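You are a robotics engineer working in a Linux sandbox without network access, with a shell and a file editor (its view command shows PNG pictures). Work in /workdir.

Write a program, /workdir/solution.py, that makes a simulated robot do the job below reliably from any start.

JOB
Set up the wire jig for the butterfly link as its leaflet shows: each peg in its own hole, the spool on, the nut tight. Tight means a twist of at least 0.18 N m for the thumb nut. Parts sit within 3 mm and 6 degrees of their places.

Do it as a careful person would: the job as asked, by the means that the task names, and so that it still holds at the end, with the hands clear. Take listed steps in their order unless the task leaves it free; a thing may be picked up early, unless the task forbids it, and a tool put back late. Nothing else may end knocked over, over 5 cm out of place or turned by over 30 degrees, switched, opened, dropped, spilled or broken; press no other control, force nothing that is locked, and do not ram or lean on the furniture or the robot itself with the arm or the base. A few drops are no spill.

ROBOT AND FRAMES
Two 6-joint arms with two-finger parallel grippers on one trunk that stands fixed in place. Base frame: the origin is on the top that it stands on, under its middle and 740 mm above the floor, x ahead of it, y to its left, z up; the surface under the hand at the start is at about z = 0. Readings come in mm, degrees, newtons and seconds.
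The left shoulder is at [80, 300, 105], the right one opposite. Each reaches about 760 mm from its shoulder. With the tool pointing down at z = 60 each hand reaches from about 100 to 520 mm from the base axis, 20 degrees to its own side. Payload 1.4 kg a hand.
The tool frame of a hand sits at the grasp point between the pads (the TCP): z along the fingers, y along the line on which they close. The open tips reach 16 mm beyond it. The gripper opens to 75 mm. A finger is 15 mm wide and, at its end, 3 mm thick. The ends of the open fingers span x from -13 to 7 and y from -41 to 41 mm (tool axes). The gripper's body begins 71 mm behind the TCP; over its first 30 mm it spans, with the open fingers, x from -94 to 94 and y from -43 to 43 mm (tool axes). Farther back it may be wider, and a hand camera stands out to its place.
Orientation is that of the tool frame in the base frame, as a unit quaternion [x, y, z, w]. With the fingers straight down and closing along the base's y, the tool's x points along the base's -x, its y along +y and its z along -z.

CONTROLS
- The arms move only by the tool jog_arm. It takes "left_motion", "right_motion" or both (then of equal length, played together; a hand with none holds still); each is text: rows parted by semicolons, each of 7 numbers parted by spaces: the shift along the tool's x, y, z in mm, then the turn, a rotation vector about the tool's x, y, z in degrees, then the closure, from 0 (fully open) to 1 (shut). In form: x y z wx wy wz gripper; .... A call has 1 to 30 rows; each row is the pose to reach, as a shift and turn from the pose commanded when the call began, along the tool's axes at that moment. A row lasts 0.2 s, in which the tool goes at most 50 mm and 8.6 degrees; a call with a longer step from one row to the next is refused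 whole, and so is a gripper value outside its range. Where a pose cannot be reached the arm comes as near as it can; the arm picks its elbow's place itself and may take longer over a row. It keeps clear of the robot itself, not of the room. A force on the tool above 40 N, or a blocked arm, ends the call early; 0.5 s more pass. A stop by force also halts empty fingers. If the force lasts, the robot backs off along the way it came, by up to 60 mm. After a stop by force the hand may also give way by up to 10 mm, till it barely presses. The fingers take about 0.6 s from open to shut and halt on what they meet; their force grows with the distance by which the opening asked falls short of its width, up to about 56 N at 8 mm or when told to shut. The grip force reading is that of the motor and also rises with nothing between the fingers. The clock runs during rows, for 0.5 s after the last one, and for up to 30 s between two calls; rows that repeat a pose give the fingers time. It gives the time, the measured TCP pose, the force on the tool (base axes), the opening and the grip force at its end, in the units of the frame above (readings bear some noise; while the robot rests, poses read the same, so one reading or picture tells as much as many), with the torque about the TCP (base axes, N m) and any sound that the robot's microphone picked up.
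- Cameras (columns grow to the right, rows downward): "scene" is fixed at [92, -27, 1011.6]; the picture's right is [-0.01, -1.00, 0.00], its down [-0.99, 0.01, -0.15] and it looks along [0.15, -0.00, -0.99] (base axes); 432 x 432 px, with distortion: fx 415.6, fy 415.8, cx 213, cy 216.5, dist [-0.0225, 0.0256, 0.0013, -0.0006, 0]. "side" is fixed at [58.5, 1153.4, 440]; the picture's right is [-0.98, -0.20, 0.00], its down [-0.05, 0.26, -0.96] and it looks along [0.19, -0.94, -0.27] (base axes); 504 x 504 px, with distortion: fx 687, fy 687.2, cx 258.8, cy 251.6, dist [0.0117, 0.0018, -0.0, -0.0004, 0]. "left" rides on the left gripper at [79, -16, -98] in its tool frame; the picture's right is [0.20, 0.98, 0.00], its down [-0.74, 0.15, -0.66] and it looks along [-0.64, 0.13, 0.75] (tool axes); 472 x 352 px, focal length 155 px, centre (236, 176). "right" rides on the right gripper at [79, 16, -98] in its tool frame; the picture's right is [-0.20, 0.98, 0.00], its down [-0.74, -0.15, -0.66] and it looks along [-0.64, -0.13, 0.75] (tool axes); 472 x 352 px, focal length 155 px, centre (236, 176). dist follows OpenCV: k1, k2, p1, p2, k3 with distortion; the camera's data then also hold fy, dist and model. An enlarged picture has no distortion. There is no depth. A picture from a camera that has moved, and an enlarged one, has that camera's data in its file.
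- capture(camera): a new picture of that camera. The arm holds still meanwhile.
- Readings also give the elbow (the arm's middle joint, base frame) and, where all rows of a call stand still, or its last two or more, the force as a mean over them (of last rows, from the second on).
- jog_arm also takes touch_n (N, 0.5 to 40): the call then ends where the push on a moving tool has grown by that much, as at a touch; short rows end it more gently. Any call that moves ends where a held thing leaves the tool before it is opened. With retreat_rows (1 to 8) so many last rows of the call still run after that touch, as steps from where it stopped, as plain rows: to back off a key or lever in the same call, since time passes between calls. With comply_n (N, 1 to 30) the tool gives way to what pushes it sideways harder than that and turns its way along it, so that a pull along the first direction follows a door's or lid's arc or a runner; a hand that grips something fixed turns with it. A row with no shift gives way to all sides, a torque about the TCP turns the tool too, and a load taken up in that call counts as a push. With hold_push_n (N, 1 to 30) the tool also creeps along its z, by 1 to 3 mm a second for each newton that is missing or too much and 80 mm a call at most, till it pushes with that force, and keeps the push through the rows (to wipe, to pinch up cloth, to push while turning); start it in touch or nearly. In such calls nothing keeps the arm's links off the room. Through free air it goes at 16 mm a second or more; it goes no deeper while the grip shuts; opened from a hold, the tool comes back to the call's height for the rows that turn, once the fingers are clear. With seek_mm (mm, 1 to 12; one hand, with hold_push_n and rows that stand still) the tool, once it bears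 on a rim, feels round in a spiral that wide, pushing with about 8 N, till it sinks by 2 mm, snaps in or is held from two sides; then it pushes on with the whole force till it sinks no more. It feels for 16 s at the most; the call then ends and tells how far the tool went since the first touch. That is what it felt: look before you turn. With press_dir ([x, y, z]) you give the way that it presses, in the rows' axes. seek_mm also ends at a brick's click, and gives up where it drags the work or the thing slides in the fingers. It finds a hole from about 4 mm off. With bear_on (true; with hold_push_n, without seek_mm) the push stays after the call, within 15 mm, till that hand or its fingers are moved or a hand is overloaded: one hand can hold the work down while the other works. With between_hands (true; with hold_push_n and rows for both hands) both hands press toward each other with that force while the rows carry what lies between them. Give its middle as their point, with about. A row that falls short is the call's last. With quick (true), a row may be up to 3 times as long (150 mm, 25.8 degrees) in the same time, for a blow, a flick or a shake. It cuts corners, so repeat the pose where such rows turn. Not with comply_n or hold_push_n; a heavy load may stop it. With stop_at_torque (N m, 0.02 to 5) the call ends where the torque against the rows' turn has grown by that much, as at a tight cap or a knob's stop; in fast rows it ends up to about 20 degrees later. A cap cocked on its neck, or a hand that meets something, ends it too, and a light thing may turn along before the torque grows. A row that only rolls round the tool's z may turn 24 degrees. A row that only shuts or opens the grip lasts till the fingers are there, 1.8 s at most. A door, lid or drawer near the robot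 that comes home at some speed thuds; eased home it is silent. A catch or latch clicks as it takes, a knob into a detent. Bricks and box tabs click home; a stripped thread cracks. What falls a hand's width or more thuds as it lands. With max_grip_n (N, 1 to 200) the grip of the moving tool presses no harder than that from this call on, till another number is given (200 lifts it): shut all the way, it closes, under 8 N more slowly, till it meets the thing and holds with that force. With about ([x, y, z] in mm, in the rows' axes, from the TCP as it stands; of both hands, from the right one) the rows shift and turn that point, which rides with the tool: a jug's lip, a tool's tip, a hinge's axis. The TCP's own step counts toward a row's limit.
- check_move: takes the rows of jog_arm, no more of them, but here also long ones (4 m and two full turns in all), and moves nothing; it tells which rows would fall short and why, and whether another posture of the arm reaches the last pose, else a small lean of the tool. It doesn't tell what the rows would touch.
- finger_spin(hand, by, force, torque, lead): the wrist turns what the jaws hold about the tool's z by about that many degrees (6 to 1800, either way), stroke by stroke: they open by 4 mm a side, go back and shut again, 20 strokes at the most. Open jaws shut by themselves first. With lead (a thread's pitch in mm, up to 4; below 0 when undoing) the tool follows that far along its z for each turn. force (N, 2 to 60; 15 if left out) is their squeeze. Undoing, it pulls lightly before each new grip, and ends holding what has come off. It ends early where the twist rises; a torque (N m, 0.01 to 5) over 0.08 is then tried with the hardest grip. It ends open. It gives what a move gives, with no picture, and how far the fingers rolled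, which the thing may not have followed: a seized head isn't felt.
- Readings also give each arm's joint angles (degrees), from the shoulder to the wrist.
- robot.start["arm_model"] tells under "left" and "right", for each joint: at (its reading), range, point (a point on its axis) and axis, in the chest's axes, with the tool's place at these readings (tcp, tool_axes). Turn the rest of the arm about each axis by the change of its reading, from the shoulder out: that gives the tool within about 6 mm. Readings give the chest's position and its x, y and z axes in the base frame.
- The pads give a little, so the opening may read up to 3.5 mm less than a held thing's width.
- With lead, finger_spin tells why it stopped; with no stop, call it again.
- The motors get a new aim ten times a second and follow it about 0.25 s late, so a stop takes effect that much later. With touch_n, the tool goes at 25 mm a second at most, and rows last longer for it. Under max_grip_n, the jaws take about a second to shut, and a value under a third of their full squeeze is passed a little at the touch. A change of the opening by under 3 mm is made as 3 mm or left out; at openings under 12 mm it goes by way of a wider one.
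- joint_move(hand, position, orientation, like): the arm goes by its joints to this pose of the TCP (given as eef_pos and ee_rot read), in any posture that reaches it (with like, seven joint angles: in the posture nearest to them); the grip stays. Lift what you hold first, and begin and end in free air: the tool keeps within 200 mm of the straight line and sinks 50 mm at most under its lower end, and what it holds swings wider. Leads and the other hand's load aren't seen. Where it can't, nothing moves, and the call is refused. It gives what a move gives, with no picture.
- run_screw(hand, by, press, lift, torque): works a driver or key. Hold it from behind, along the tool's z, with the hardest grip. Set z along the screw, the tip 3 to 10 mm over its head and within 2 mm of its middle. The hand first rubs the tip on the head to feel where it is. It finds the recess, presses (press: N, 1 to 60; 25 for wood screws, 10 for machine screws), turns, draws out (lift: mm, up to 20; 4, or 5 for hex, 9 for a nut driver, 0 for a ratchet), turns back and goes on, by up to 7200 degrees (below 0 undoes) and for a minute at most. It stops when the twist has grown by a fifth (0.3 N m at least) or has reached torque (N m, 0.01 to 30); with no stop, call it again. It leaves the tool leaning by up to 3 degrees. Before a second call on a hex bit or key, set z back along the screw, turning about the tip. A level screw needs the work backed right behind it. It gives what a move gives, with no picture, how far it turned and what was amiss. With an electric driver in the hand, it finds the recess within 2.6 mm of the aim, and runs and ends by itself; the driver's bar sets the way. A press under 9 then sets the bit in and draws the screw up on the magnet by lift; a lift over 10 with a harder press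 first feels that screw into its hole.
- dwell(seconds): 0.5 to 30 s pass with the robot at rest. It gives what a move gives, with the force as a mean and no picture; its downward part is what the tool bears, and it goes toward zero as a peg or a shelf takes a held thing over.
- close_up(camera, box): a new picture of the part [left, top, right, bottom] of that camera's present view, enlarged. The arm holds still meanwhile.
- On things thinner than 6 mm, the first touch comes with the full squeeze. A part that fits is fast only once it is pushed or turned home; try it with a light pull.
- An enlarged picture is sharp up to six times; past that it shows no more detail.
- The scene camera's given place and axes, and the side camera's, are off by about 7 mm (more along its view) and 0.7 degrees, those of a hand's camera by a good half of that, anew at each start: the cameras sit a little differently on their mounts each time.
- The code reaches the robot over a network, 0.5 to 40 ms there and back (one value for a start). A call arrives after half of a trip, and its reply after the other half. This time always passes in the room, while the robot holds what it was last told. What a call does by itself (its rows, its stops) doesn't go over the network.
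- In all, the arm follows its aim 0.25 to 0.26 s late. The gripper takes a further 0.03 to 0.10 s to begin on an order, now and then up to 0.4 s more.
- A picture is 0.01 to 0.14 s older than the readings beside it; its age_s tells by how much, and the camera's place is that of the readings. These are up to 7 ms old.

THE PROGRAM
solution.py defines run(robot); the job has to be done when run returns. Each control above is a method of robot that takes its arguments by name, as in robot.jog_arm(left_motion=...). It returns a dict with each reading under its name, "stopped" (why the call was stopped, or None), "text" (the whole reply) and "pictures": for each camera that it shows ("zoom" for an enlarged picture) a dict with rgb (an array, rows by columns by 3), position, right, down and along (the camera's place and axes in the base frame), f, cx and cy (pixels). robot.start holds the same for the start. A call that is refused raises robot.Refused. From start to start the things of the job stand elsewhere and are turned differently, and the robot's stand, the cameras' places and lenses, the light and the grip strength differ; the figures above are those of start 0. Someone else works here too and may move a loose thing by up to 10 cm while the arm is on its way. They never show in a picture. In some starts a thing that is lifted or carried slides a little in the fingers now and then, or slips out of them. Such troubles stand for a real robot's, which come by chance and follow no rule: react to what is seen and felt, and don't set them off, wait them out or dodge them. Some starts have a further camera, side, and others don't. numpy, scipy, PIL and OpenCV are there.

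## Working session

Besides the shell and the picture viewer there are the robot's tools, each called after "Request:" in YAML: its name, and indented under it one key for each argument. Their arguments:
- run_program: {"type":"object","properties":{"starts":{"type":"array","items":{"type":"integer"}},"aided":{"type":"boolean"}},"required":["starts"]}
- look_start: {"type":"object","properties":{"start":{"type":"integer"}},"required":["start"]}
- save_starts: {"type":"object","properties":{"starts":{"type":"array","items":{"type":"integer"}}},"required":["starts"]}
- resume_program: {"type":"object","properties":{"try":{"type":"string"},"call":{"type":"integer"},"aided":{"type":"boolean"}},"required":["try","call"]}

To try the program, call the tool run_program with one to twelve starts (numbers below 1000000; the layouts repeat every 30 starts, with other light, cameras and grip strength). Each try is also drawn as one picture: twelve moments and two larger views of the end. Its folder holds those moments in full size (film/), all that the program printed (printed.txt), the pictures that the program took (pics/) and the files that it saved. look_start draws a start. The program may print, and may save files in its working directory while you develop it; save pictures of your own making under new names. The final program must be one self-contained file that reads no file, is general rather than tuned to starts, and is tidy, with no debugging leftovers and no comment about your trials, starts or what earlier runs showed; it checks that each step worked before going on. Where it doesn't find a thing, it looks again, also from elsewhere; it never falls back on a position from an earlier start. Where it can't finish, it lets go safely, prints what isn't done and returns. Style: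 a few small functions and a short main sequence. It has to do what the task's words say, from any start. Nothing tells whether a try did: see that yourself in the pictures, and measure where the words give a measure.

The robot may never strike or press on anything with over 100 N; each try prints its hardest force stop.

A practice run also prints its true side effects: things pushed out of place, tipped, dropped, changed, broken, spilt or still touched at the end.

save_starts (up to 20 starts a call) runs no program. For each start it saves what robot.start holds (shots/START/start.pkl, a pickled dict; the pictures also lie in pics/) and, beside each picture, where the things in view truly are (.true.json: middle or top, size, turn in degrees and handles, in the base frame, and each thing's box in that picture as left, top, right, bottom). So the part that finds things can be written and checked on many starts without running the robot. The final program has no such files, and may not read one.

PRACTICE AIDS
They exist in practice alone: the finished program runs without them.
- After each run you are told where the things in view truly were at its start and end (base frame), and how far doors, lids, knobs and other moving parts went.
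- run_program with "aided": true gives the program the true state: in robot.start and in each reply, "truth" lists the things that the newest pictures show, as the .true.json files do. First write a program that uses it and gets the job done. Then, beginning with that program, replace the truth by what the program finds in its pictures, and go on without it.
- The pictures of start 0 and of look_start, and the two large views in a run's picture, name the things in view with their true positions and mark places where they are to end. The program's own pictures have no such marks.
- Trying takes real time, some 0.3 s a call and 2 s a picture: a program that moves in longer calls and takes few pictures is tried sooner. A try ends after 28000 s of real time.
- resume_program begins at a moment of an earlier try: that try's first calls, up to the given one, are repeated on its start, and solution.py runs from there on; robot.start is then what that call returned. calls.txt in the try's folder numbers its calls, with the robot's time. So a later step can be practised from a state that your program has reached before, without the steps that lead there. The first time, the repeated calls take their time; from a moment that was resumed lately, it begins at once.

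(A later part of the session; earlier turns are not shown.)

```bash
cd /workdir && cat src/s7_act.py
```

```text
# ---------------------------------------------------------------- handling the parts

def sight_part(arm, part, radius, axes):
    """The part as the hand's camera shows it near where it is expected. Its size there corrects the hand's pose."""
    view, known = look(arm.cell, arm, part.centre, part.shape.size + radius + 3), radius < 8
    seen = locate(part, view, radius, axes, [min(radius, 12) / 2] * 3 + [6] * 3)
    seen = levelled(locate(seen, view, 3, axes_near(seen.axis), [3, 3, 3, 5, 5, 5]), view)
    placed = slid(seen, view.eye, part.centre) if known or arm.cell.other(arm).held else grounded(seen, view.eye)
    note('sight', part.kind, placed.centre, 'raw', seen.centre[2], 'moved', placed.centre - part.centre, 'tilt', seen.tilt, 'turned', angle_between(seen.axis, part.axis), 'score', seen.score); shot(view, seen)  #dbg
    may_be_edge = part.kind == "collar" and abs(seen.axis @ part.axis) < .85
    if seen.score < (.6 if known and norm(placed.centre - part.centre) < 2.5 else .85 + .4 * may_be_edge + doubt(seen, view)):
        raise Trouble(f"the {part.kind} is not where it was")
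    arm.local = shift((.45 if known else .85) * (placed.centre - seen.centre)) @ arm.local
    return placed


def sight_held(arm, lifted=True):
    """Check that the part is in the fingers and see how it sits. Once lifted, it has most likely slid down."""
    held, down = arm.held, -arm.pose[2, :3]
    if not -5 < arm.opening - width(held) < 2:
        raise Trouble(f"the {held.kind} is not in the fingers")
    view = look_at_hand(arm, held.centre, held.shape.size + 10)
    squared = unit(held.axis * ([0, 1, 0] if by_faces(held) else [1, 0, 1]))
    axes = np.array([turn("y", angle)[:3, :3] @ squared for angle in range(-30, 31, 6)])
    seen = locate(held, view, 8, axes, [2, 2, 2, 3, 5, 3])
    likely = slid(seen, view.eye, held.centre, np.eye(3) + np.outer(down, down) * (-.9 if lifted else 9)).centre
    raw = seen.centre.copy()  #dbg
    seen.pose[:3, 3] += np.clip(.8 - .15 * norm(likely - held.centre), 0, 1) * (likely - seen.centre)
    note('held', seen.centre, 'raw', raw, 'moved', seen.centre - held.centre, 'axis', seen.axis, 'turned', angle_between(seen.axis, held.axis), 'score', seen.score, 'open', arm.opening); shot(view, seen)  #dbg
    if seen.score < .5:
        raise Trouble(f"the {held.kind} sits badly in the fingers")
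    arm.held = seen


def sight_jig(arm):
    """Correct the hand's pose by the holes that its camera shows."""
    view = look(arm.cell, arm, HOLES.mean(0), 62)
    before = view.pose
    holes = register(view, 14, (3, .7), arm.cell.parts)
    if len(holes) == 0:
        raise Trouble("the jig's holes are not to be seen")
    was = arm.pose  #dbg
    arm.local = view.pose @ inv(before) @ arm.local
    note('jig', len(holes), unscrew(inv(was) @ arm.pose))  #dbg


def approach(stance, opening=None):
    """Take the other arm out of the way and go to where the stance begins."""
    arm = stance.arm
    arm.cell.attempt = stance.pose
    park(arm.cell.other(arm))
    if opening:
        arm.grip(opening)
    travel(arm, stance.ready)


def close_on(stance, part):
    """Bring the fingers round the part, led by the camera and in more stages where it is tight, and shut them."""
    arm, beside_body = stance.arm, by_stem(stance.hold) and abs(part.axis @ stance.way) < .7
    stages = [1, .6, .3, 0] if stance.cost > 4 else [1, 0]
    stops = [stage * (part.shape.half + 12) * stance.way - 4 * beside_body * part.axis for stage in stages]
    arm.grip(stance.opening)
    for stop in stops + [0 * UP] * int(beside_body):
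        arm.settle(shift(stop) @ aligned(stance.pose, stance.hold.pose, part.pose), within=1.5)
        part = sight_part(arm, part, 6, axes_near(part.axis))
        arm.settle(shift(stop) @ aligned(stance.pose, stance.hold.pose, part.pose), within=1)
    arm.held = Part(part.kind, inv(arm.pose) @ part.pose)
    note('closing', arm.held.centre - stance.hold.centre, arm.held.axis)  #dbg
    arm.held.pose[1, 3] = stance.hold.centre[1]
    arm.grip(0, max_grip_n=40)
    sight_held(arm, lifted=False)


def lift(arm, seat):
    """Raise the held part clear of what it stood on or in."""
    on_seat = arm.load.apart(seat) < 12
    arm.nudge(max(30, on_seat * (entry_height(seat) + 12 + seat.centre[2] - arm.load.centre[2])) * UP)


def pick(cell, parts, seat):
    """Take up the part that is easiest to bring to the seat; gives the arm that holds it."""
    for tolerance in (5, 7, 9, 11):
        part, stance = plan_grasp(cell, parts, seat)
        approach(stance, stance.opening + 12)
        room = min([40] + [part.apart(other) for other in cell.parts if other.kind == part.kind and other is not part])
        seen = sight_part(stance.arm, part, max(room / 2, 9), all_axes(part.kind))
        as_planned = angle_between(seen.axis, part.axis) < 10 and norm(seen.centre - part.centre) < tolerance + 5 * (stance.cost < 2)
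        part.pose = seen.pose
        if as_planned:
            close_on(stance, seen)
            cell.parts.remove(part)
            lift(stance.arm, seat)
            return stance.arm
    raise Trouble(f"it is not clear how the {seat.kind} lies")


def let_go(arm, opening, away):
    arm.held = None
    arm.grip(opening)
    arm.nudge(away)


def lower(arm, goal, steer=False, stride=2.5):
    """Lower the held part's nose to the goal step by step. Gives False, easing off, if something bears it first."""
    free, lag = arm.force[2], 0.
    while (miss := goal - arm.load.nose)[2] < -1:
        step = np.r_[.6 * steer * miss[:2], np.clip(miss[2], -stride, -1.5)]
        arm.nudge(step)
        lag = max(0., lag + miss[2] - step[2] - (goal - arm.load.nose)[2])
        note('  down', arm.load.nose - goal, 'lag', lag, arm.force)  #dbg
        if lag > 1 and lag + arm.force[2] - free > 10:
            arm.nudge(.7 * lag * UP)
            return False
    return True


def lay_down(arm):
    put, rest, stance = plan_rest(arm)
    note('lay', put.centre, put.axis, stance.cost)  #dbg
    approach(stance)
    arm.settle(shift(12 * UP) @ stance.pose, within=2)
    lower(arm, put.nose - 8 * UP)
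    note('laid', arm.load.centre - put.centre)  #dbg
    let_go(arm, arm.opening + 12, 35 * stance.way)
    arm.cell.parts.append(rest)


def hand_over(giver, seat):
    """Pass a part that is held by its stem to the other hand, which takes it by its body."""
    sight_held(giver)
    stance, joints = plan_meeting(giver, seat)
    taker = stance.arm
    travel(giver, joints)
    sight_held(giver)
    taker.grip(stance.opening + 20)
    travel(taker, stance.ready)
    close_on(stance, sight_part(taker, giver.load, 20, axes_near(giver.load.axis)))
    let_go(giver, giver.opening + 14, -45 * giver.pose[:3, 2])
    park(giver)
    return taker


# ---------------------------------------------------------------- fitting the parts

def allowed_gap(seat):
    """How high above its seat a part may stay when it is put on; the nut stays on the thread."""
    return 11. if seat.kind == "nut" else 2.


def held_gap(arm, seat):
    """How high the hand's camera shows the held part above its seat."""
    sight_jig(arm)
    sight_held(arm)
    note('gap', arm.load.nose - seat.nose, arm.force)  #dbg
    return (arm.load.nose - seat.nose)[2]


def put_on(arm, seat):
    """Lead the held part by sight into its hole or over the stud, and down till something bears it."""
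    mouth = seat.nose + entry_height(seat) * UP
    for height in (4, -4):
        sight_jig(arm)
        if not lower(arm, mouth + height * UP, steer=True):
            return
    if lower(arm, seat.nose + (allowed_gap(seat) + 2) * UP, stride=6):
        lower(arm, seat.nose - 8 * UP)


def insert(arm, seat):
    """Bring the held part down on its seat and let go of it. Gives False if it is not held well enough for that."""
    for attempt in range(4):
        stance = seat_stance(arm, seat, arm.held)
        if stance.cost > 25 or arm.held.tilt < (165 if seat.kind == "nut" else 137):
            return False
        approach(stance)
        sight_held(arm)
        if angle_between(arm.held.axis, stance.hold.axis) > 4 or norm(arm.held.centre - stance.hold.centre) > 5:
            continue
        arm.settle(shift((entry_height(seat) + 11) * UP) @ aligned(stance.pose, arm.held.pose, seat.pose), within=1.5)
        put_on(arm, seat)
        gap = held_gap(arm, seat)
        if gap > allowed_gap(seat) + 2:
            note('BLOCKED', arm.load.nose - seat.nose - entry_height(seat) * UP)  #dbg
            arm.jog([np.zeros(6)] * 3, hold_push_n=12 + 4 * attempt, seek_mm=7, press_dir=(-arm.pose[2, :3]).round(3).tolist())
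            note('seek', arm.load.nose - seat.nose - entry_height(seat) * UP, arm.force)  #dbg
            gap = held_gap(arm, seat)
        if gap < allowed_gap(seat) + 2:
            let_go(arm, stance.opening, 30 * stance.way)
            return True
        if abs(gap - entry_height(seat)) < 5:
            on_rim = slid(arm.load, apply(arm.pose, arm.lens[:3, 3]), seat.centre + entry_height(seat) * UP, np.diag(UP))
            arm.held.pose = inv(arm.pose) @ on_rim.pose
        lift(arm, seat)
    raise Trouble(f"the {seat.kind} does not go on")


def seat_gap(arm, seat):
    """How high the hand's camera shows the part above its seat; endless if it is not there."""
    sight_jig(arm)
    guess = Part(seat.kind, shift(allowed_gap(seat) / 3 * UP) @ seat.pose)
    view = look(arm.cell, arm, guess.centre, seat.shape.size + 14)
    seen = slid(locate(guess, view, 10, axes_near(UP), [3] * 6), view.eye, seat.centre, np.diag([1, 1, 0]))
    note('SEATED', seat.kind, seen.centre - seat.centre, seen.tilt, seen.score); shot(view, seen)  #dbg
    gap = (seen.centre - seat.centre)[2]
    return gap if seen.score > .85 and seen.tilt < 5 and seen.apart(seat) < 2 and gap > -2.5 else np.inf


def hover(cell, seat):
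    """Bring an empty hand over the seat; gives its stance there."""
    parts, cell.parts = cell.parts, [part for part in cell.parts if part.fitted or part.apart(seat) > 40]
    stance = cheapest(seat_stance(arm, seat, best_hold(arm, seat)[1]) for arm in cell.arms)
    cell.parts = parts
    if stance.arm is None:
        raise Trouble(f"the {seat.kind}'s place is out of reach")
    approach(stance, stance.opening)
    return stance


def stroke_span(stance, seat):
    """From and to which turn, from the stance, the hand can go round the nut."""
    arm, span = stance.arm, []
    hand = hand_spheres(stance.opening, arm.side)
    for sign in (-1, 1):
        angle, joints = 0, stance.ready
        while abs(angle) < 150:
            joints = arm.solve(turned(stance.pose, seat.centre, angle + 10 * sign), joints, margin=6.)
            if joints is None or clearance(arm, joints, hand[hand[:, 2] < -20]) < 12:
                break
            angle += 10 * sign
        span.append(angle)
    first = max(span[0], min(-85, span[1] - 170))
    return first, min(span[1], first + 170)


def run_down(stance, seat, gap):
    """Spin the nut lightly, stroke by stroke, till it resists; gives the twist that the free strokes took."""
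    arm, (first, last), drags = stance.arm, stroke_span(stance, seat), []
    start = turned(stance.pose, seat.centre, first)
    arm.grip(stance.opening)
    arm.move(shift(25 * UP) @ start)
    arm.settle(start, within=1.5)
    nut = Part("nut", shift(gap * UP) @ seat.pose)
    view = look(arm.cell, arm, nut.centre, nut.shape.size + 10)
    nut = slid(locate(nut, view, 5, [UP], [3] * 6), view.eye, nut.centre, np.diag(UP))
    note('nut', first, last, nut.centre - seat.centre, nut.score); shot(view, nut)  #dbg
    start = shift((nut.centre - seat.centre) * [1, 1, 0]) @ start
    for _ in range(int((gap + 3) / PITCH * 360 / max(last - first, 30))):
        arm.move(start)
        arm.grip(0, max_grip_n=15)
        if abs(arm.opening - width(stance.hold)) > 5:
            raise Trouble("the nut is not between the fingers")
        resists = arm.roll(nut.centre, last - first, stop_at_torque=.15)
        note('  stroke', arm.pose[:3, 3] - seat.centre, arm.force, arm.twist, arm.opening, resists)  #dbg
        drags += [] if resists else [arm.twist]
        arm.grip(stance.opening)
        if resists:
            break
        arm.roll(nut.centre, first - last)
    return drags


def tighten(cell, seat):
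    """Run the nut down to the collar and twist it until it is tight."""
    stance, drags = hover(cell, seat), []
    arm, gap = stance.arm, seat_gap(stance.arm, seat)
    for _ in range(4):
        if gap > allowed_gap(seat):
            raise Trouble("the nut is not on the stud")
        drags += run_down(stance, seat, gap)
        arm.nudge(25 * UP)
        arm.move(shift(25 * UP) @ stance.pose)
        gap = seat_gap(arm, seat)
        if gap < 2:
            arm.settle(stance.pose, within=1)
            arm.grip(0, max_grip_n=200)
            twists, wanted = [0], NUT_TWIST + np.clip(np.median(drags or [.1]), 0, .25)
            while min(twists[-2:]) < wanted and twists[-1] < wanted + .2 and len(twists) < 35:
                arm.roll(seat.centre, 1.5)
                twists.append(arm.twist)
            note('TWISTS', wanted, twists)  #dbg
            let_go(arm, stance.opening, 30 * UP)
            if twists[-1] >= wanted:
                return
    raise Trouble("the nut does not come tight")


def fit(cell, seat):
    """Bring a part to the seat. Gives False if it has only been laid down to be taken anew."""
    if not cell.loose(seat.kind):
        search(cell, seat.kind)
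    parts = cell.loose(seat.kind)
    arm = pick(cell, [part for part in parts if box_distance(part.centre * [1, 1, 0], PLATE) <= 0] or parts, seat)
    if by_stem(arm.held):
        arm = hand_over(arm, seat)
    if not insert(arm, seat):
        lay_down(arm)
        return False
    if seat_gap(arm, seat) > allowed_gap(seat):
        raise Trouble(f"the {seat.kind} is not in its place")
    return True


def empty_hands(cell, seat):
    """Lay down what is held and get both hands clear."""
    for arm in sorted(cell.arms, key=lambda arm: 1 + by_stem(arm.held) if arm.held else 0):
        other = cell.other(arm)
        if norm((arm.pose - other.pose)[:3, 3]) < 80:
            let_go(arm, arm.opening + 12, -70 * arm.pose[:3, 2])
        elif arm.held and arm.opening > 2:
            lift(arm, seat)
            lay_down(arm)
        elif clearance(arm, arm.joints, loaded_hand(arm)) < 20:
            let_go(arm, arm.opening + 6, 35 * UP)
        arm.held = None


def persist(cell, seat):
    """Fit a part at the seat. After each trouble, clear the hands, look anew and try again."""
    troubled = False
    for _ in range(15):
        try:
            if troubled:
                empty_hands(cell, seat)
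                look_around(cell)
            if (troubled and seat_gap(hover(cell, seat).arm, seat) <= allowed_gap(seat)) or fit(cell, seat):
                if seat.kind == "nut":
                    tighten(cell, seat)
                cell.parts = [part for part in cell.parts if part.fitted or part.apart(seat) > 10] + [seat]
                return
            troubled = False
        except Trouble as trouble:
            print(f"{seat.kind}: {trouble}")
            note('TROUBLE', trouble)  #dbg
            troubled = True
            cell.failures.append(cell.attempt)
    raise Trouble(f"the {seat.kind} could not be fitted")


def unfilled(cell):
    return [seat for seat in SEATS if seat not in cell.parts]


def give_up(cell):
    """Leave nothing in the hands and take them away, as far as that can be done."""
    with contextlib.suppress(Trouble):
        empty_hands(cell, (unfilled(cell) or SEATS)[0])
    for arm in cell.arms:
        with contextlib.suppress(Trouble):
            if arm.held:
                lower(arm, arm.load.nose * [1, 1, 0] - 8 * UP)
                let_go(arm, arm.opening + 12, 35 * UP)
            park(arm)


def run(robot):
    cell = Cell(robot)
    try:
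        for arm in cell.arms:
            arm.follow(joint_line(arm, arm.joints, arm.parked))
        find_jig(cell)
        calibrate(cell)
        look_around(cell)
        for _ in range(3):
            for seat in unfilled(cell):
                persist(cell, seat)
            look_around(cell)
            if not unfilled(cell):
                note('DONE')  #dbg
                return
    except Trouble as trouble:
        print(f"Stopped: {trouble}.")
        note('TROUBLE final', trouble)  #dbg
        give_up(cell)
    print("Not fitted:", ", ".join(seat.kind for seat in unfilled(cell)) or "nothing")
```

```bash
cd /workdir && cat src/s0_head.py src/s3_arm.py src/s4_plan.py
```

```text
"""Set up the wire jig for the butterfly link.

Units are mm, degrees and newtons. All places are in the jig's frame: the origin lies on the table
under the middle of the plate, x runs from the stud toward the holes, y toward the leaflet, z up.
A part's frame has its origin in the middle of its body and z along its axis, up when it is fitted.
"""
import contextlib
import copy
import functools
import itertools
from dataclasses import dataclass

import cv2
import numpy as np
from scipy import ndimage
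from scipy.optimize import differential_evolution, least_squares
from scipy.spatial import cKDTree
from scipy.spatial.transform import Rotation

inv, norm = np.linalg.inv, np.linalg.norm
UP = np.array([0., 0., 1.])

# ---------------------------------------------------------------- the kit and its leaflet

PLATE_TOP = 28.
HOLES = np.array([[-21.5 + 18 * col, 36. - 18 * row, PLATE_TOP] for row in range(5) for col in range(7)])
STUD = np.array([-72.5, 0., PLATE_TOP])
STUD_TOP = 82.
BOARD = np.array([[-252., -90, 0], [268, 190, 10]])
PLATE = np.array([[-107.5, -56, 0], [107.5, 56, PLATE_TOP]])
RACK = np.array([[138., -42, 0], [266, 102, 25]])
BASKET = np.array([[429., -105, 0], [680, 215, 90]])
SIDE_WALL = 680.
LEAFLET_FOOT, LEAFLET_SPAN, LEAFLET_LEAN = 212., (-235., 270.), np.radians(27)
TILES = np.array([[x, y, 15.] for x in (-270, -70, 130, 330) for y in (-120, 105)])
OUTER_TILES = np.array([[x, y, 15.] for x, y in [(-480, -100), (-480, 130), (-370, 330), (400, 330), (-100, -320), (130, -320), (330, -320)]])
PITCH, NUT_TWIST = 1.25, .27

# (row, column) in the leaflet's view from above; the stud lies beside column 0
PATTERN = {"blue": [(2, 3), (0, 3), (3, 0), (3, 6)], "yellow": [(1, 1), (1, 5)], "red": [(4, 2), (4, 4)]}


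@dataclass(frozen=True)
class Shape:
    """A solid of revolution: a body about the origin and, under it, a thinner stem (pin or boss)."""
    radius: float
    half: float
    stem_radius: float
    stem: float
    bore: float
    chamfer_contrast: float
    profile: tuple

    @property
    def size(self):
        return norm(self.profile, axis=1).max()

    @property
    def girth(self):
        """About the length of its outline."""
        return 7 * self.radius + 4 * self.half

    @property
    def propped(self):
        """Its tilt when it lies on the rim of its body and the end of its stem."""
        return 90 - np.degrees(np.arctan2(self.radius - self.stem_radius, self.stem - .7))

    def surface(self):
        angles = np.radians(np.arange(0, 360, 15))
        return np.vstack([np.c_[r * np.cos(angles), r * np.sin(angles), z + 0 * angles] for r, z in self.profile])


def peg_shape(r):
    corners = (0, -20), (2.1, -20), (3, -18.8), (3, -9), (r, -8.8), (r, 8), (r - 1, 9), (0, 9)
    return Shape(r, 9., 3., 11., 0., .3, tuple((.99 * r, .99 * z) for r, z in corners))


SHAPES = {
    "blue": peg_shape(7.), "yellow": peg_shape(13.), "red": peg_shape(10.),
    "spool": Shape(25., 15., 0., 0., 4.5, .4, ((4.5, -15), (25, -15), (25, -12), (21.8, -12), (21.8, 12), (25, 12),
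                                               (25, 15), (5.5, 15), (4.5, 14))),
    "collar": Shape(15., 4.5, 0., 0., 4.5, .4, ((5.5, -4.5), (14.4, -4.5), (15, -3.9), (15, 3.9), (14.4, 4.5),
                                                (5.5, 4.5), (4.5, 3.5), (4.5, -3.5))),
    "nut": Shape(13., 4.5, 7., 5., 4.1, .6, ((4.9, -9.3), (7, -9.3), (7, -4.5), (12, -4.45), (13.2, -3.6),
                                             (13.2, 3.6), (12, 4.5), (4.9, 4.5), (4.1, 3.7), (4.1, -8.5))),
}


class Trouble(Exception):
    """A step that did not work."""


# ---------------------------------------------------------------- the arms

JOINTS = [0, 1, 3, 4, 5, 6]
OPEN = 75.
TIP = 16.
STAND_PLATE = np.array([[-38., -102, 0], [38, 102, 4]])
PADS = np.array([.5, 0, TIP - 4])
ASKED_STOPS = {"stop_at_torque": "torque", "seek_mm": "sank", "touch_n": "as was asked"}


def finger_back(z):
    """Tool x of a finger's sloping edge; its straight edge, toward the camera, is at x = 7."""
    return np.interp(z, [-50, -38, -14, TIP], [-97, -56, -28.5, -5])


@functools.lru_cache(maxsize=300)
def hand_spheres(opening, side):
    """Spheres (x, y, z, radius) that outline the hand in the tool frame, padded away from the tips."""
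    spheres = []
    for z, sign in itertools.product([16, 13, 10, 6, 2, -3, -9, -16, -24, -32, -40, -50, -60], (-1, 1)):
        thickness, pad = 3 + (TIP - z) * .25, (TIP - z) * .06
        for x in np.linspace(finger_back(z), 7, 4 + int((TIP - z) / 10)):
            spheres += [(x, sign * (opening / 2 + y), z, pad) for y in (0, thickness)]
    reach = max(38., opening / 2 + 18)
    spheres += [(x, y * reach, -73, 16) for x in (-82, -55, -28, -2) for y in (-1, -.5, 0, .5, 1)]
    spheres += [(-43, 0, z, 36) for z in (-105, -135, -165, -195)] + [(-82, 0, -102, 24)]
    spheres += [(x, -side * 12, -120 + x * .12, 12) for x in (5, 25, 45, 65)] + [(84, -side * 20, -110, 26)]
    return np.array(spheres, float)


def camera_pose(picture):
    axes = np.column_stack([picture["right"], picture["down"], picture["along"]])
    return frame(Rotation.from_matrix(axes).as_matrix(), picture["position"])


class Arm:
    """One arm: its kinematics, the errors found in them, and its moves."""

    def __init__(self, cell, name):
        self.cell, self.name, self.side = cell, name, 1 if name == "left" else -1
        start = cell.robot.start
        model = start["arm_model"][name]
        self.home, self.limits = np.array(model["at"])[JOINTS], np.array(model["range"])[JOINTS]
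        self.points = np.array(model["point"])[JOINTS] + start["chest position"]
        self.axes = unit(np.array(model["axis"])[JOINTS])
        self.home_pose = frame(Rotation.from_matrix(np.array(model["tool_axes"]).T).as_matrix(),
                               np.add(model["tcp"], start["chest position"]))
        self.mount = inv(self.reading) @ camera_pose(start["pictures"][name])
        self.lens, self.offsets, self.stand_error = self.mount, np.zeros(6), np.zeros(3)
        self.tool_error, self.local = np.eye(4), np.eye(4)
        self.parked = np.array([0., -35, 108, 80, 90, 0])
        self.closure, self.held, self.idle_force = 0., None, 0.

    @property
    def reading(self):
        state = self.cell.state
        return frame(Rotation.from_quat(state[self.name + "_ee_rot"]).as_matrix(), state[self.name + "_eef_pos"])

    @property
    def joints(self):
        return np.array(self.cell.state[self.name + "_joint angles"])[JOINTS]

    @property
    def opening(self):
        return self.cell.state[self.name + "_opening"]

    @property
    def force(self):
        return self.cell.base[:3, :3] @ self.cell.state[self.name + "_ft_force"]

    @property
    def twist(self):
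        """The torque against a clockwise turn about the upright."""
        return self.cell.state[self.name + "_moment"][2]

    @property
    def pose(self):
        return self.local @ self.corrected(self.reading, self.joints)

    @property
    def load(self):
        """The held part as it lies in the room."""
        return Part(self.held.kind, self.pose @ self.held.pose)

    @property
    def base(self):
        return self.cell.base @ shift(self.stand_error)

    @property
    def foot(self):
        return apply(self.base, self.points[0])

    def chain(self, joints):
        """The tool's pose and each joint's point and axis in the base frame."""
        rotation, position, points, axes = np.eye(3), np.zeros(3), [], []
        for point, axis, angle in zip(self.points, self.axes, np.radians(joints - self.home)):
            points.append(rotation @ point + position)
            axes.append(rotation @ axis)
            rotation = rotation @ cv2.Rodrigues(axis * angle)[0]
            position = points[-1] - rotation @ point
        return frame(rotation, position) @ self.home_pose, np.array(points), np.array(axes)

    def forward(self, joints):
        return self.base @ self.chain(joints + self.offsets)[0] @ self.tool_error

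    def corrected(self, reading, joints):
        """Where the tool truly is when the motors read this pose."""
        return self.forward(joints) @ inv(self.chain(joints)[0]) @ reading

    def solve(self, pose, near=None, margin=3.):
        """The joint readings that put the tool at the pose, or None."""
        goal = inv(self.base) @ pose @ inv(self.tool_error)
        if near is None:
            away = goal[:3, 3] - 150 * goal[:3, 2] - self.points[0]
            near = np.array([np.degrees(np.arctan2(away[1], away[0])) * self.axes[0, 2], 20, 85, 55, 90, 0])
        joints, weight, last = near.copy(), np.array([1, 1, 1, 3, 3, 3.]), np.inf
        for _ in range(30):
            tool, points, axes = self.chain(joints + self.offsets)
            twist = np.degrees(cv2.Rodrigues(goal[:3, :3] @ tool[:3, :3].T)[0][:, 0])
            error = np.r_[goal[:3, 3] - tool[:3, 3], twist] * weight
            if norm(error) < .03:
                return joints
            if abs(last - norm(error)) < .005 * last:
                break
            last = norm(error)
            slope = np.vstack([np.radians(np.cross(axes, tool[:3, 3] - points)).T, axes.T]) * weight[:, None]
            step = np.linalg.solve(slope.T @ slope + .02 * np.eye(6), slope.T @ error)
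            joints = np.clip(joints + step * min(1, 35 / np.abs(step).max()),
                             self.limits[:, 0] + margin, self.limits[:, 1] - margin)
        return None

    def slack(self, joints):
        """Degrees to the nearest joint limit."""
        return np.minimum(joints - self.limits[:, 0], self.limits[:, 1] - joints).min()

    def spheres(self, joints, hand):
        """The hand's spheres and those of the links, placed in the room."""
        tool, points, _ = self.chain(joints + self.offsets)
        links = np.vstack([np.linspace(points[1], points[2], 5)[2:4], np.linspace(points[2], points[3], 5), points[4]])
        centres = apply(self.base, np.vstack([apply(tool @ self.tool_error, hand[:, :3]), links]))
        return centres, np.r_[hand[:, 3], [45.] * len(links)]

    def rows(self, steps):
        return "; ".join(" ".join(f"{value:.3f}" for value in (*step, self.closure)) for step in steps)

    def jog(self, steps, **options):
        """Play the rows; gives whether they ended early in a way that the options ask for."""
        stopped = self.cell.call("jog_arm", **{self.name + "_motion": self.rows(steps)}, **options)["stopped"]
        if stopped and not any(words in stopped for option, words in ASKED_STOPS.items() if option in options):
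            raise Trouble(stopped)
        return bool(stopped)

    def steps_to(self, poses):
        """The rows that take the tool from where it is through the poses."""
        joints, steps = self.joints, []
        for pose in poses:
            joints = self.solve(inv(self.local) @ pose, joints, margin=0.)
            if joints is None:
                raise Trouble(f"the {self.name} arm cannot reach there")
            steps.append(unscrew(inv(self.reading) @ self.chain(joints)[0]))
        return steps

    def glide(self, step, **options):
        """Go in a straight line and let the joints come to rest."""
        count = int(np.clip(np.ceil(max(norm(step[:3]) / 10, norm(step[3:]) / 6)), 1, 28))
        return self.jog([step * min(i + 1, count) / count for i in range(count + 2)], **options)

    def move(self, pose, **options):
        return self.glide(*self.steps_to([pose]), **options)

    def nudge(self, vector, **options):
        """Shift the tool without turning it, so that the wrist's friction stays as it is."""
        return self.glide(np.r_[vector @ self.pose[:3, :3], 0, 0, 0], **options)

    def roll(self, centre, angle, **options):
        """Turn the tool clockwise about the upright through the centre."""
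        angles = np.linspace(0, angle, int(np.ceil(abs(angle) / 7.5)) + 1)[1:]
        steps = self.steps_to([turned(self.pose, centre, part_way) for part_way in angles])
        return self.jog(steps + steps[-1:], **options)

    def settle(self, pose, within):
        """Go gently to the pose and make up for what the soft joints leave undone. Ease off at a touch."""
        gain = np.interp(self.joints[2], [35, 65], [.3, .7])
        for _ in range(6):
            miss = apply(pose, PADS) - apply(self.pose, PADS)
            if norm(miss) > 6 or norm(unscrew(inv(self.pose) @ pose)[3:]) > 1.8:
                touched = self.move(pose, touch_n=14)
            else:
                touched = norm(miss) > within and self.nudge(gain * miss, touch_n=14)
            if touched or self.force[2] > self.idle_force + 7:
                note('TOUCH', apply(pose, PADS) - apply(self.pose, PADS), self.force, self.idle_force)  #dbg
                self.nudge(2 * UP)
                self.check_arrival(pose, 6)
                pose = shift(max(1, (self.pose - pose)[2, 3]) * UP) @ pose
        self.check_arrival(pose, 6)

    def check_arrival(self, pose, within):
        if norm((self.pose - pose)[:3, 3]) > within:
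            raise Trouble(f"the {self.name} hand did not get there")

    def follow(self, path):
        """Go through a row of joint readings in stretches, each of which makes up for the drift of the last."""
        self.local, planned = np.eye(4), self.reading
        for stretch in np.array_split(path, int(np.ceil(len(path) / 7))):
            drift, poses = unscrew(inv(planned) @ self.reading), [self.chain(joints)[0] for joints in stretch]
            rows = max(len(poses), norm(drift[:3]) / 10, norm(drift[3:]) / 1.2)
            self.jog([unscrew(inv(self.reading) @ pose @ screw(drift * (1 - row / rows))) for row, pose in enumerate(poses, 1)])
            self.check_arrival(self.forward(stretch[-1]), 30)
            planned = poses[-1]
        self.idle_force = self.force[2]

    def grip(self, opening, **options):
        self.closure = float(np.clip(1 - opening / OPEN, 0, 1))
        self.jog([np.zeros(6)] * 2, **options)


# ---------------------------------------------------------------- keeping clear of things

def room_distance(cell, points, ignore=()):
    """Distance from each point to the table, the wall, the furniture, the robot's stands and the parts."""
    x, y, z = points.T
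    leaflet = np.maximum.reduce([(LEAFLET_FOOT - y) * np.cos(LEAFLET_LEAN) + z * np.sin(LEAFLET_LEAN),
                                 LEAFLET_SPAN[0] - x, x - LEAFLET_SPAN[1], z - 270])
    in_base = apply(inv(cell.base), points)
    found = [z, SIDE_WALL - x, leaflet, cylinder_distance(points - STUD * [1, 1, 0], 4, 0, STUD_TOP),
             cylinder_distance(in_base, 56, 0, 45), cylinder_distance(in_base, 40, 0, 90),
             cylinder_distance(in_base + np.outer(z, [.35, 0, 0]), 35, 0, 1000)]
    found += [box_distance(points, box) for box in (BOARD, PLATE, RACK, BASKET)]
    for arm in cell.arms:
        at_stand = in_base - (arm.points[0] + arm.stand_error) * [1, 1, 0]
        found += [box_distance(at_stand, STAND_PLATE), cylinder_distance(at_stand, 40, 0, 60), cylinder_distance(at_stand, 55, 60, 140)]
    around = np.array([points.min(0), points.max(0)])
    found += [part.distance(points) for part in cell.parts if part not in ignore and norm(part.centre - part.centre.clip(*around)) < 90]
    return np.min(found, axis=0)


def loaded_hand(arm):
    """The hand's spheres as it is now, with one for what it holds."""
    hand = hand_spheres(arm.opening, arm.side)
    if arm.held is None:
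        return hand
    shape = arm.held.shape
    return np.vstack([hand, [*arm.held.centre, np.hypot(shape.radius, shape.half)],
                      [*apply(arm.held.pose, [0, 0, -shape.half - shape.stem]), shape.stem_radius]])


def self_room(arm, joints, hand):
    """How well the hand keeps from where the robot, wary of its own upper arm, trunk and feet, would stop it."""
    tool, points, _ = arm.chain(joints)
    limbs = [(points[1], points[2], 34), (points[1], points[1] - UP, 40), (0 * UP, 40 * UP, 55)]
    limbs += [(*(other.points[0] + [[0, -82, -32], [0, 82, -32]]), 36) for other in arm.cell.arms]
    return 2 * min((segment_distance(apply(tool, hand[:, :3]), a, b) - radius - hand[:, 3]).min() for a, b, radius in limbs) - 7


def clearance(arm, joints, hand, ignore=()):
    """How far the arm keeps from the room, the trunk and itself."""
    centres, radii = arm.spheres(joints, hand)
    trunk = cylinder_distance(apply(inv(arm.cell.base), centres), 45, 0, 300)
    return min((np.minimum(room_distance(arm.cell, centres, ignore), trunk) - radii).min(), self_room(arm, joints, hand))


def gap_between(first, second):
    """The least gap between two sets of spheres."""
    (a, radii_a), (b, radii_b) = first, second
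    squares = (a * a).sum(1)[:, None] + (b * b).sum(1) - 2 * a @ b.T
    return (np.sqrt(np.maximum(squares, 0)) - radii_a[:, None] - radii_b).min()


def joint_line(arm, start, goal):
    """Joint readings from start to goal, in steps that fit a row and bowed away from the joints' ends."""
    def line(count):
        straight, bow = np.linspace(start, goal, count + 1), np.sin(np.linspace(0, np.pi, count + 1))[:, None]
        inside = straight.clip(arm.limits[:, 0] + 16, arm.limits[:, 1] - 16)
        return straight + bow * min(1, norm(goal - start) / 60) * (inside - straight)

    poses = [arm.chain(joints)[0] for joints in line(8)]
    steps = np.array([unscrew(inv(a) @ b) for a, b in zip(poses, poses[1:])])
    count = int(np.ceil(8 * max(norm(steps[:, :3], axis=1).max() / 36, norm(steps[:, 3:], axis=1).max() / 7, .01)))
    return list(line(count)[1:])


def raised(arm, joints, height):
    """A posture with the tool so much higher, leaning outward if it has to."""
    pose = arm.forward(joints)
    outward = unit((pose[:3, 3] - arm.foot) * [1, 1, 0])
    for lean in (0, 12, 25):
        goal = screw(np.r_[pose[:3, 3] + height * (UP - .3 * outward), np.cross(outward, UP) * lean]) @ frame(pose[:3, :3])
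        found = arm.solve(goal, joints)
        if found is not None:
            return found
    return joints


def travel(arm, goal):
    """Go to a posture by the shortest of some ways that keep clear of everything."""
    start, hand, other = arm.joints, loaded_hand(arm), arm.cell.other(arm)
    other_spheres = other.spheres(other.joints, loaded_hand(other))

    def room(joints):
        return min(clearance(arm, joints, hand), gap_between(arm.spheres(joints, hand), other_spheres))

    def ways():
        yield [start, goal]
        for height in (30, 60, 100):
            first, last = raised(arm, start, height), raised(arm, goal, height)
            yield [start, first, last, goal]
            yield [start, first, np.r_[(first[0] + last[0]) / 2, -15, 100, 65, 90, (first[5] + last[5]) / 2], last, goal]
            yield [start, first, *[np.r_[joints[0], arm.parked[1:5], joints[5]] for joints in (first, last)], last, goal]

    ends, best = (room(start), room(goal)), (-np.inf, None)
    for stops in ways():
        path = [joints for a, b in zip(stops, stops[1:]) for joints in joint_line(arm, a, b)]
        checks = np.vstack([np.linspace(a, b, 3)[1:] for a, b in zip([start] + path, path)])
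        wanted = np.minimum.reduce([np.full(len(checks), 22.), ends[0] - 2 + 2. * np.arange(len(checks)),
                                    ends[1] - 2 + 2. * np.arange(len(checks))[::-1]])
        spare = min(room(joints) - least for joints, least in zip(checks, wanted))
        best = max(best, (spare, path), key=lambda way: way[0])
        if spare >= 0:
            break
    if best[0] < -14:
        raise Trouble(f"no clear way for the {arm.name} arm")
    arm.follow(best[1])


def choose_parking(arm):
    """Let the folded arm swing outward as far as the wall allows."""
    for swing in (20, 35, 45, 55):
        joints = np.r_[swing * arm.side * arm.axes[0, 2], arm.parked[1:]]
        centres, radii = arm.spheres(joints, loaded_hand(arm))
        if (centres[:, 0] + radii).max() < SIDE_WALL - 30:
            arm.parked = joints


def park(arm):
    """Fold the arm over its stand, out of the scene camera's way."""
    if np.abs(arm.joints - arm.parked).max() > 5:
        travel(arm, arm.parked)


def heading_from(arm, position):
    away = position - arm.foot
    return np.degrees(np.arctan2(away[1], away[0]))
```

```bash
cd /workdir && ls runs | tail -8 && ls runs/029_start94 runs/029_start94/film | head -40 && cat src/s5_cell.py && cat my/devlog.py && cat my/t41.py
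```

```text
028_start26
028_start27
028_start28
028_start29
029_start34
029_start56
029_start57
029_start94
runs/029_start94:
calls.txt
film
film.png
head.pkl
log000.pkl
log001.pkl
log002.pkl
log003.pkl
log004.pkl
log005.pkl
log006.pkl
log007.pkl
log008.pkl
log009.pkl
log010.pkl
log011.pkl
log012.pkl
log013.pkl
log014.pkl
log015.pkl
log016.pkl
log017.pkl
log018.pkl
notes.txt
pics
points.pkl
printed.txt
shots0.jpg
shots1.jpg
solution.py

runs/029_start94/film:
00_0s.png
01_47s.png
02_102s.png
03_172s.png
04_271s.png
05_415s.png
06_641s.png
# ---------------------------------------------------------------- the robot in its room

class Cell:
    """The robot, its latest readings and what is known of the things before it."""

    def __init__(self, robot):
        self.robot, self.state = robot, robot.start
        self.base, self.scene_pose, self.parts = np.eye(4), np.eye(4), []
        self.attempt, self.failures = np.eye(4), []
        self.arms = [Arm(self, "left"), Arm(self, "right")]

    def other(self, arm):
        return self.arms[arm is self.arms[0]]

    def loose(self, kind):
        return [part for part in self.parts if part.kind == kind and not part.fitted]

    def call(self, control, **arguments):
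        try:
            reply = getattr(self.robot, control)(**arguments)
        except self.robot.Refused as refusal:
            raise Trouble(f"{control} was refused: {refusal}") from refusal
        if "left_eef_pos" in reply:
            self.state = reply
        return reply


def postures_over(arm, place, slants):
    """For each swing and pitch, a posture about so from which the hand's camera overlooks the place."""
    hand = hand_spheres(OPEN, arm.side)
    for swing, pitch in slants:
        for scale, extra in itertools.product((1, .6, .3), (0, 10, 20, -20)):
            pose = tool_pose(place, heading_from(arm, place) + swing * scale, pitch + extra) @ shift([-25, 0, -115])
            joints = arm.solve(pose, margin=5.)
            if joints is not None and clearance(arm, joints, hand) > 25:
                yield joints
                break


def finger_outline():
    """Points on the open fingers' outline in the tool frame, and the outline's direction there."""
    corners = np.array([[7, 7.35, -10.8], [7, 2.7, TIP], [7, 0, TIP], [-5, 0, TIP], [-28.5, 0, -14]]) + [0, OPEN / 2, 0]
    edges = [np.c_[np.linspace(a, b, count + 2)[1:-1] * [1, sign, 1], np.tile(unit(a - b) * [sign, 1, sign], (count, 1))]
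             for sign in (1, -1) for a, b, count in zip(corners, corners[1:], (16, 3, 8, 16))]
    return np.hsplit(np.vstack(edges), 2)


def find_lens(arm, views):
    """The camera's pose in the tool frame, from the fingers' outline against several backgrounds."""
    view, (points, along), error = views[0], finger_outline(), np.zeros(6)
    view.rgb, view.pose = np.mean([other.rgb for other in views], axis=0), arm.mount
    normals = unit(view.pixels(points + along) - view.pixels(points))[:, ::-1] * [1, -1]
    local, light = apply(inv(arm.mount), points), np.log(view.smooth.mean(2) + 10)
    for step in (2.5, .8):
        trials = error[:3] + step * np.array(list(itertools.product(range(-6, 7), repeat=3))) * [1, 1, 1.5]
        pixels = view.project(local - trials[:, None])
        contrast = sample(light, pixels + 3 * step * normals) - sample(light, pixels - 3 * step * normals)
        error[:3] = trials[np.tanh(3 * contrast).mean(1).argmax()]

    def seen(values):
        return view.project(apply(inv(screw(values)), local))

    for reach in (5, 3, 2):
        pixels = seen(error)
        offsets, clear = edge_offsets(view, pixels, normals, reach)
        error = least_squares(lambda values: np.r_[2 * clear * (((seen(values) - pixels) * normals).sum(1) - offsets),
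                                                   values / np.repeat([8, .3], 3)], error, loss="soft_l1").x
    return arm.mount @ screw(error)


def fit_errors(cell, sights):
    """Find the robot's place and each arm's offsets from sights of the jig."""
    base = cell.base
    spread = np.r_[25, 25, 1, np.tile([1.2, .5, 1.2, 2.5, 2.5, 2.5, 2, 1, 2.5, .4, .4, .4, 4, 4, 4], 2)]

    def adopt(values):
        cell.base = base @ screw([*values[:2], 0, 0, 0, values[2]])
        for arm, own in zip(cell.arms, values[3:].reshape(2, -1)):
            arm.offsets, arm.tool_error = own[:6], screw(own[6:12])
            arm.stand_error = own[12:] + (arm.home_pose - arm.chain(arm.home + arm.offsets)[0])[:3, 3]

    def errors(values):
        adopt(values)
        misses = [unscrew(inv(view.arm.corrected(view.reading, view.joints)) @ view.pose @ inv(view.arm.lens)) for view in sights]
        return np.r_[values / spread, (misses / np.array([.6, .6, .6, .2, .25, .4])).ravel()]

    adopt(least_squares(errors, np.zeros(len(spread)), loss="soft_l1", f_scale=2.).x)


def calibrate(cell):
    """Let each hand's camera look at its fingers and at the jig, and learn the arm's errors from that."""
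    sights = []
    for arm in cell.arms:
        fingers, before = [], len(sights)
        for joints in postures_over(arm, HOLES.mean(0), ((0, 8), (-60, 15), (60, 15), (15, 35), (-25, 0))):
            with contextlib.suppress(Trouble):
                travel(arm, joints)
                fingers.append(look_at_hand(arm, [0, 0, 10], 58))
                leeway = 25 if len(sights) > before else 70
                view = look(cell, arm, HOLES.mean(0), 60 + leeway)
                if len(register(view, leeway, (30, 10))) >= 31:
                    sights.append(view)
                    fit_errors(cell, sights)
        choose_parking(arm)
        park(arm)
        if len(sights) < before + 2:
            raise Trouble(f"the {arm.name} camera did not see the jig")
        arm.lens = find_lens(arm, fingers)
        fit_errors(cell, sights)


def follow_jig(cell):
    """With both arms out of the way, see anew where the jig is, since it may slide."""
    for arm in cell.arms:
        park(arm)
    view = look(cell, None, HOLES.mean(0), 90)
    if len(register(view, 9, (4, .3))) >= 12:
        moved = view.pose @ inv(cell.scene_pose)
        moved = screw([*(apply(moved, HOLES) - HOLES).mean(0)[:2], 0, 0, 0, unscrew(moved)[5]])
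        note('jig moved', unscrew(moved))  #dbg
        cell.base, cell.scene_pose = moved @ cell.base, moved @ cell.scene_pose


def look_around(cell):
    """See whether the fitted pegs are still in their holes, and where the loose parts are."""
    follow_jig(cell)
    view = look(cell, None, HOLES.mean(0), 90)
    note('still', [round(float(locate(part, view, 3, [], [2] * 6).score), 2) for part in cell.parts if part.fitted and not part.shape.bore])  #dbg
    cell.parts = [part for part in cell.parts if part.fitted and (part.shape.bore or locate(part, view, 3, [], [2] * 6).score > .7)]
    if len(cell.parts) < len(SEATS):
        survey(cell, [(look(cell, None, centre, 175), centre, 150) for centre in TILES])


def search(cell, kind):
    """Look farther out for a part that is missing, and then from the hands."""
    survey(cell, [(look(cell, None, centre, 175), centre, 150) for centre in OUTER_TILES])
    for x, y in itertools.product(range(-330, 400, 140), (-170, -40, 90, 190)):
        if cell.loose(kind):
            return
        centre = np.array([x, y, 15.])
        arm = min(cell.arms, key=lambda arm: norm(arm.foot - centre))
        spots = [centre + [*offset, 0] for offset in itertools.product((-35, 35), repeat=2)]
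        for joints in postures_over(arm, centre, [(0, 25)]):
            park(cell.other(arm))
            with contextlib.suppress(Trouble):
                travel(arm, joints)
                survey(cell, [(look(cell, arm, spot, 65), spot, 45) for spot in spots])
    if not cell.loose(kind):
        cell.failures.clear()
        raise Trouble(f"no {kind} is to be seen")


import pickle, time, traceback
np.set_printoptions(precision=2, suppress=True, linewidth=200)
class Rec:
    def __init__(s, robot):
        s._r = robot; s.start = robot.start; s.Refused = robot.Refused; s.log = []; s.notes = []
    def __getattr__(s, name):
        def f(**k):
            try: r = getattr(s._r, name)(**k)
            except s.Refused as e:
                s.log.append((name, k, str(e))); raise
            s.log.append((name, k, r)); return r
        return f
    def save(s):
        pickle.dump((s.start, s.notes), open('head.pkl', 'wb'))
        for i in range(0, len(s.log), 60): pickle.dump(s.log[i:i+60], open(f'log{i//60:03d}.pkl', 'wb'))
        open('notes.txt', 'w').write('\n'.join(f'{i} {n}' for i, n in s.notes) + '\n')
def note(*a):
    REC.notes.append((len(REC.log), ' '.join(f'{x:.2f}' if isinstance(x, float) else str(x) for x in a)))
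def truth(cell):
    tr = cell.robot.start['truth']; return tr if isinstance(tr, list) else tr['things']
def kind_of(name):
    for k in SHAPES:
        if k in name and 'cone' not in name: return k
_run = run
def run(robot):
    global REC
    REC = Rec(robot)
    try: _run(REC)
    except Exception:
        note(traceback.format_exc()); print(traceback.format_exc()[-100:])
    REC.save()
SHOTS = []
def shot(v, p):
    out = 200; c = v.pixels(p.centre); r = (p.shape.size + 8) * v.f / ((p.centre - v.eye) @ v.pose[:3, 2]); n = max(int(2 * r), 4)
    im = cv2.resize(cv2.getRectSubPix(v.rgb.astype(np.uint8)[..., ::-1].copy(), (n, n), (float(c[0]), float(c[1]))), (out, out), interpolation=cv2.INTER_AREA)
    im = (255 * (im / 255.) ** .75).astype(np.uint8)
    pts, px, _, w = outline(p, v)
    for u, ww in zip(px, w * v.shows(pts)):
        if ww > .2: cv2.circle(im, tuple(np.round(((u - c) * out / n + out / 2 - .5) * 16).astype(int).tolist()), 4, (0, 255, 0) if ww > .9 else (255, 0, 255), -1, cv2.LINE_AA, 4)
    cv2.putText(im, f'{len(REC.log)} {p.score:.2f}', (2, 12), 0, .45, (255, 255, 0)); SHOTS.append(im)
_save = Rec.save
def save(s):
    _save(s)
    for k in range(0, len(SHOTS), 48):
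        ims = SHOTS[k:k + 48]; ims += [ims[0] * 0] * (-len(ims) % 8)
        cv2.imwrite(f'shots{k // 48}.jpg', np.vstack([np.hstack(ims[i:i + 8]) for i in range(0, len(ims), 8)]))
Rec.save = save
def freeze(cell):
    P = lambda p: None if p is None else (p.kind, p.pose.copy(), p.score, p.fitted)
    return dict(cell={k: copy.deepcopy(v) for k, v in vars(cell).items() if k not in ('robot', 'state', 'parts', 'arms')}, parts=[P(p) for p in cell.parts],
                arms=[({k: copy.deepcopy(v) for k, v in vars(a).items() if k not in ('cell', 'held')}, P(a.held)) for a in cell.arms])
def thaw(robot, run, call):
    live = robot.start
    robot.start = pickle.load(open(f'/workdir/runs/{run}/head.pkl', 'rb'))[0]
    d = pickle.load(open(f'/workdir/runs/{run}/points.pkl', 'rb'))[call]
    cell = Cell(robot); cell.state = live if 'left_eef_pos' in live else robot.dwell(seconds=.5)
    vars(cell).update(d['cell']); cell.parts = [Part(*p) for p in d['parts']]
    for a, (v, h) in zip(cell.arms, d['arms']): vars(a).update(v); a.held = h and Part(*h)
    return cell
POINTS = {}
_call = Cell.call
def call(self, control, **arguments):
    POINTS[len(REC.log)] = freeze(self)
    return _call(self, control, **arguments)
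Cell.call = call
_save2 = Rec.save
def save(s):
    _save2(s); pickle.dump(POINTS, open('points.pkl', 'wb'))
Rec.save = save
exec(open('/workdir/my/t25.py').read().replace("__name__=='__main__'","0"))
for run,i,kind in(('022_start34',463,'collar'),('022_start34',474,'collar'),('022_start46',577,'nut'),('022_start46',584,'nut'),('022_start47',203,'blue'),('022_start44',None,'nut'),('022_start39',None,'collar'),('022_start35',None,'nut'),('022_start42',None,'nut')):
    rb,pts=opened(run)
    if i is None: i=[j for j,n in rb.notes if n.startswith('plan '+kind)][:2][-1]+1
    c=at(rb,pts,i);c.failures=[]
    for a in c.arms: a.held=None
    print(run,i);show(c,kind)
```

```bash
cd /workdir && cat src/s1_geom.py && sed -n 1,206p src/s2b_parts.py | grep -n "^def \|^class \|    def " 
```

```text
# ---------------------------------------------------------------- geometry

def frame(rotation=np.eye(3), position=(0, 0, 0)):
    pose = np.eye(4)
    pose[:3, :3], pose[:3, 3] = rotation, position
    return pose


def shift(vector):
    return frame(position=vector)


def screw(step):
    """The pose for a shift and a rotation vector."""
    return frame(cv2.Rodrigues(np.radians(np.array(step[3:], float)))[0], step[:3])


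def unscrew(pose):
    return np.r_[pose[:3, 3], Rotation.from_matrix(pose[:3, :3]).as_rotvec(degrees=True)]


def turn(axis, angle):
    return screw(np.r_[0, 0, 0, np.eye(3)["xyz".index(axis)] * angle])


def turned(pose, centre, angle):
    """The pose turned clockwise about the upright through the centre."""
    return shift(centre) @ turn("z", -angle) @ shift(-centre) @ pose


def apply(pose, points):
    return np.asarray(points) @ pose[:3, :3].T + pose[:3, 3]


def unit(vectors):
    return vectors / (norm(vectors, axis=-1, keepdims=True) + 1e-12)


def angle_between(a, b):
    return np.degrees(np.arccos(np.clip(unit(a) @ unit(b), -1, 1)))


def frame_along(axis, position):
    """A pose whose z is the axis and whose y is level."""
    return shift(position) @ turn("z", np.degrees(np.arctan2(axis[1], axis[0]))) @ turn("y", angle_between(UP, axis))


def directions(step, max_tilt):
    """Evenly spread axes, up to a tilt from upright."""
    tilts = np.radians(np.arange(0, max_tilt + 1, step))
    return np.array([[np.sin(tilt) * np.cos(angle), np.sin(tilt) * np.sin(angle), np.cos(tilt)] for tilt in tilts
                     for angle in np.linspace(0, 2 * np.pi, max(1, round(360 / step * np.sin(tilt))), endpoint=False)])


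def aligned(pose, hold, goal):
    """The tool pose, turned least from the given one, that puts a part so held at the goal."""
    axis = (pose @ hold)[:3, 2]
    rotation = screw(np.r_[0, 0, 0, unit(np.cross(axis, goal[:3, 2])) * angle_between(axis, goal[:3, 2])]) @ frame(pose[:3, :3])
    return shift(goal[:3, 3]) @ rotation @ shift(-hold[:3, 3])


def tool_pose(position, heading, pitch=0.):
    """Fingers down, the camera behind as seen along the heading; a pitch lowers the camera's side."""
    return shift(position) @ turn("z", heading) @ turn("y", 180 - pitch)


def signed_distance(*gaps):
    """From how far points lie outside a solid along each of its axes."""
    return np.sqrt(sum(np.maximum(gap, 0) ** 2 for gap in gaps)) + np.minimum(functools.reduce(np.maximum, gaps), 0)


def box_distance(points, box):
    return signed_distance(*(np.maximum(low - points[..., i], points[..., i] - high) for i, (low, high) in enumerate(box.T)))


def cylinder_distance(points, radius, low, high):
    x, y, z = points[..., 0], points[..., 1], points[..., 2]
    return signed_distance(np.sqrt(x * x + y * y) - radius, np.maximum(low - z, z - high))


def segment_distance(points, a, b):
    along = np.clip((points - a) @ (b - a) / ((b - a) @ (b - a)), 0, 1)
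    return norm(points - a - np.outer(along, b - a), axis=1)


@dataclass(eq=False)
class Part:
    kind: str
    pose: np.ndarray
    score: float = 0.
    fitted: bool = False

    @property
    def shape(self):
        return SHAPES[self.kind]

    @property
    def centre(self):
        return self.pose[:3, 3]

    @property
    def axis(self):
        return self.pose[:3, 2]

    @property
    def nose(self):
        """The middle of the end that goes first when it is fitted."""
        return self.centre - (self.shape.half + self.shape.stem) * self.axis

    @property
    def tilt(self):
        return angle_between(UP, self.axis)

    def apart(self, other):
        """How far the two middles lie apart, seen from above."""
        return norm((self.centre - other.centre)[:2])

    def distance(self, points):
        local, shape = apply(inv(self.pose), points), self.shape
        return np.minimum(cylinder_distance(local, shape.radius, -shape.half, shape.half),
                          cylinder_distance(local, shape.stem_radius, -shape.half - shape.stem, 0))


# where the parts belong, in the leaflet's order
SEATS = [Part(kind, shift(place + SHAPES[kind].half * UP), fitted=True) for kind, place in
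         [(kind, HOLES[7 * row + col]) for kind, holes in PATTERN.items() for row, col in holes]
         + [("spool", STUD), ("collar", STUD + 30 * UP), ("nut", STUD + 44 * UP)]]


3:def ramp(values, zero, one):
7:def tint(rgb, kind):
11:    def near(middle, width, least):
24:def own_outline(shape, polar, distance):
52:def outline(part, view):
63:def evidence(view, kind):
73:def template(part, view, reach, shown):
89:def match(view, kind, centre, radius, axes, scale):
101:def resting(kind, axis, eye, ray, height=60.):
112:def edge_offsets(view, pixels, normals, reach):
128:def refine(part, view, spread):
146:def locate(guess, view, radius, axes, spread):
166:def all_axes(kind):
172:def axes_near(axis):
176:def doubt(part, view):
184:def levelled(part, view):
193:def slid(part, eye, centre, weights=np.eye(3)):
199:def grounded(part, eye):
```

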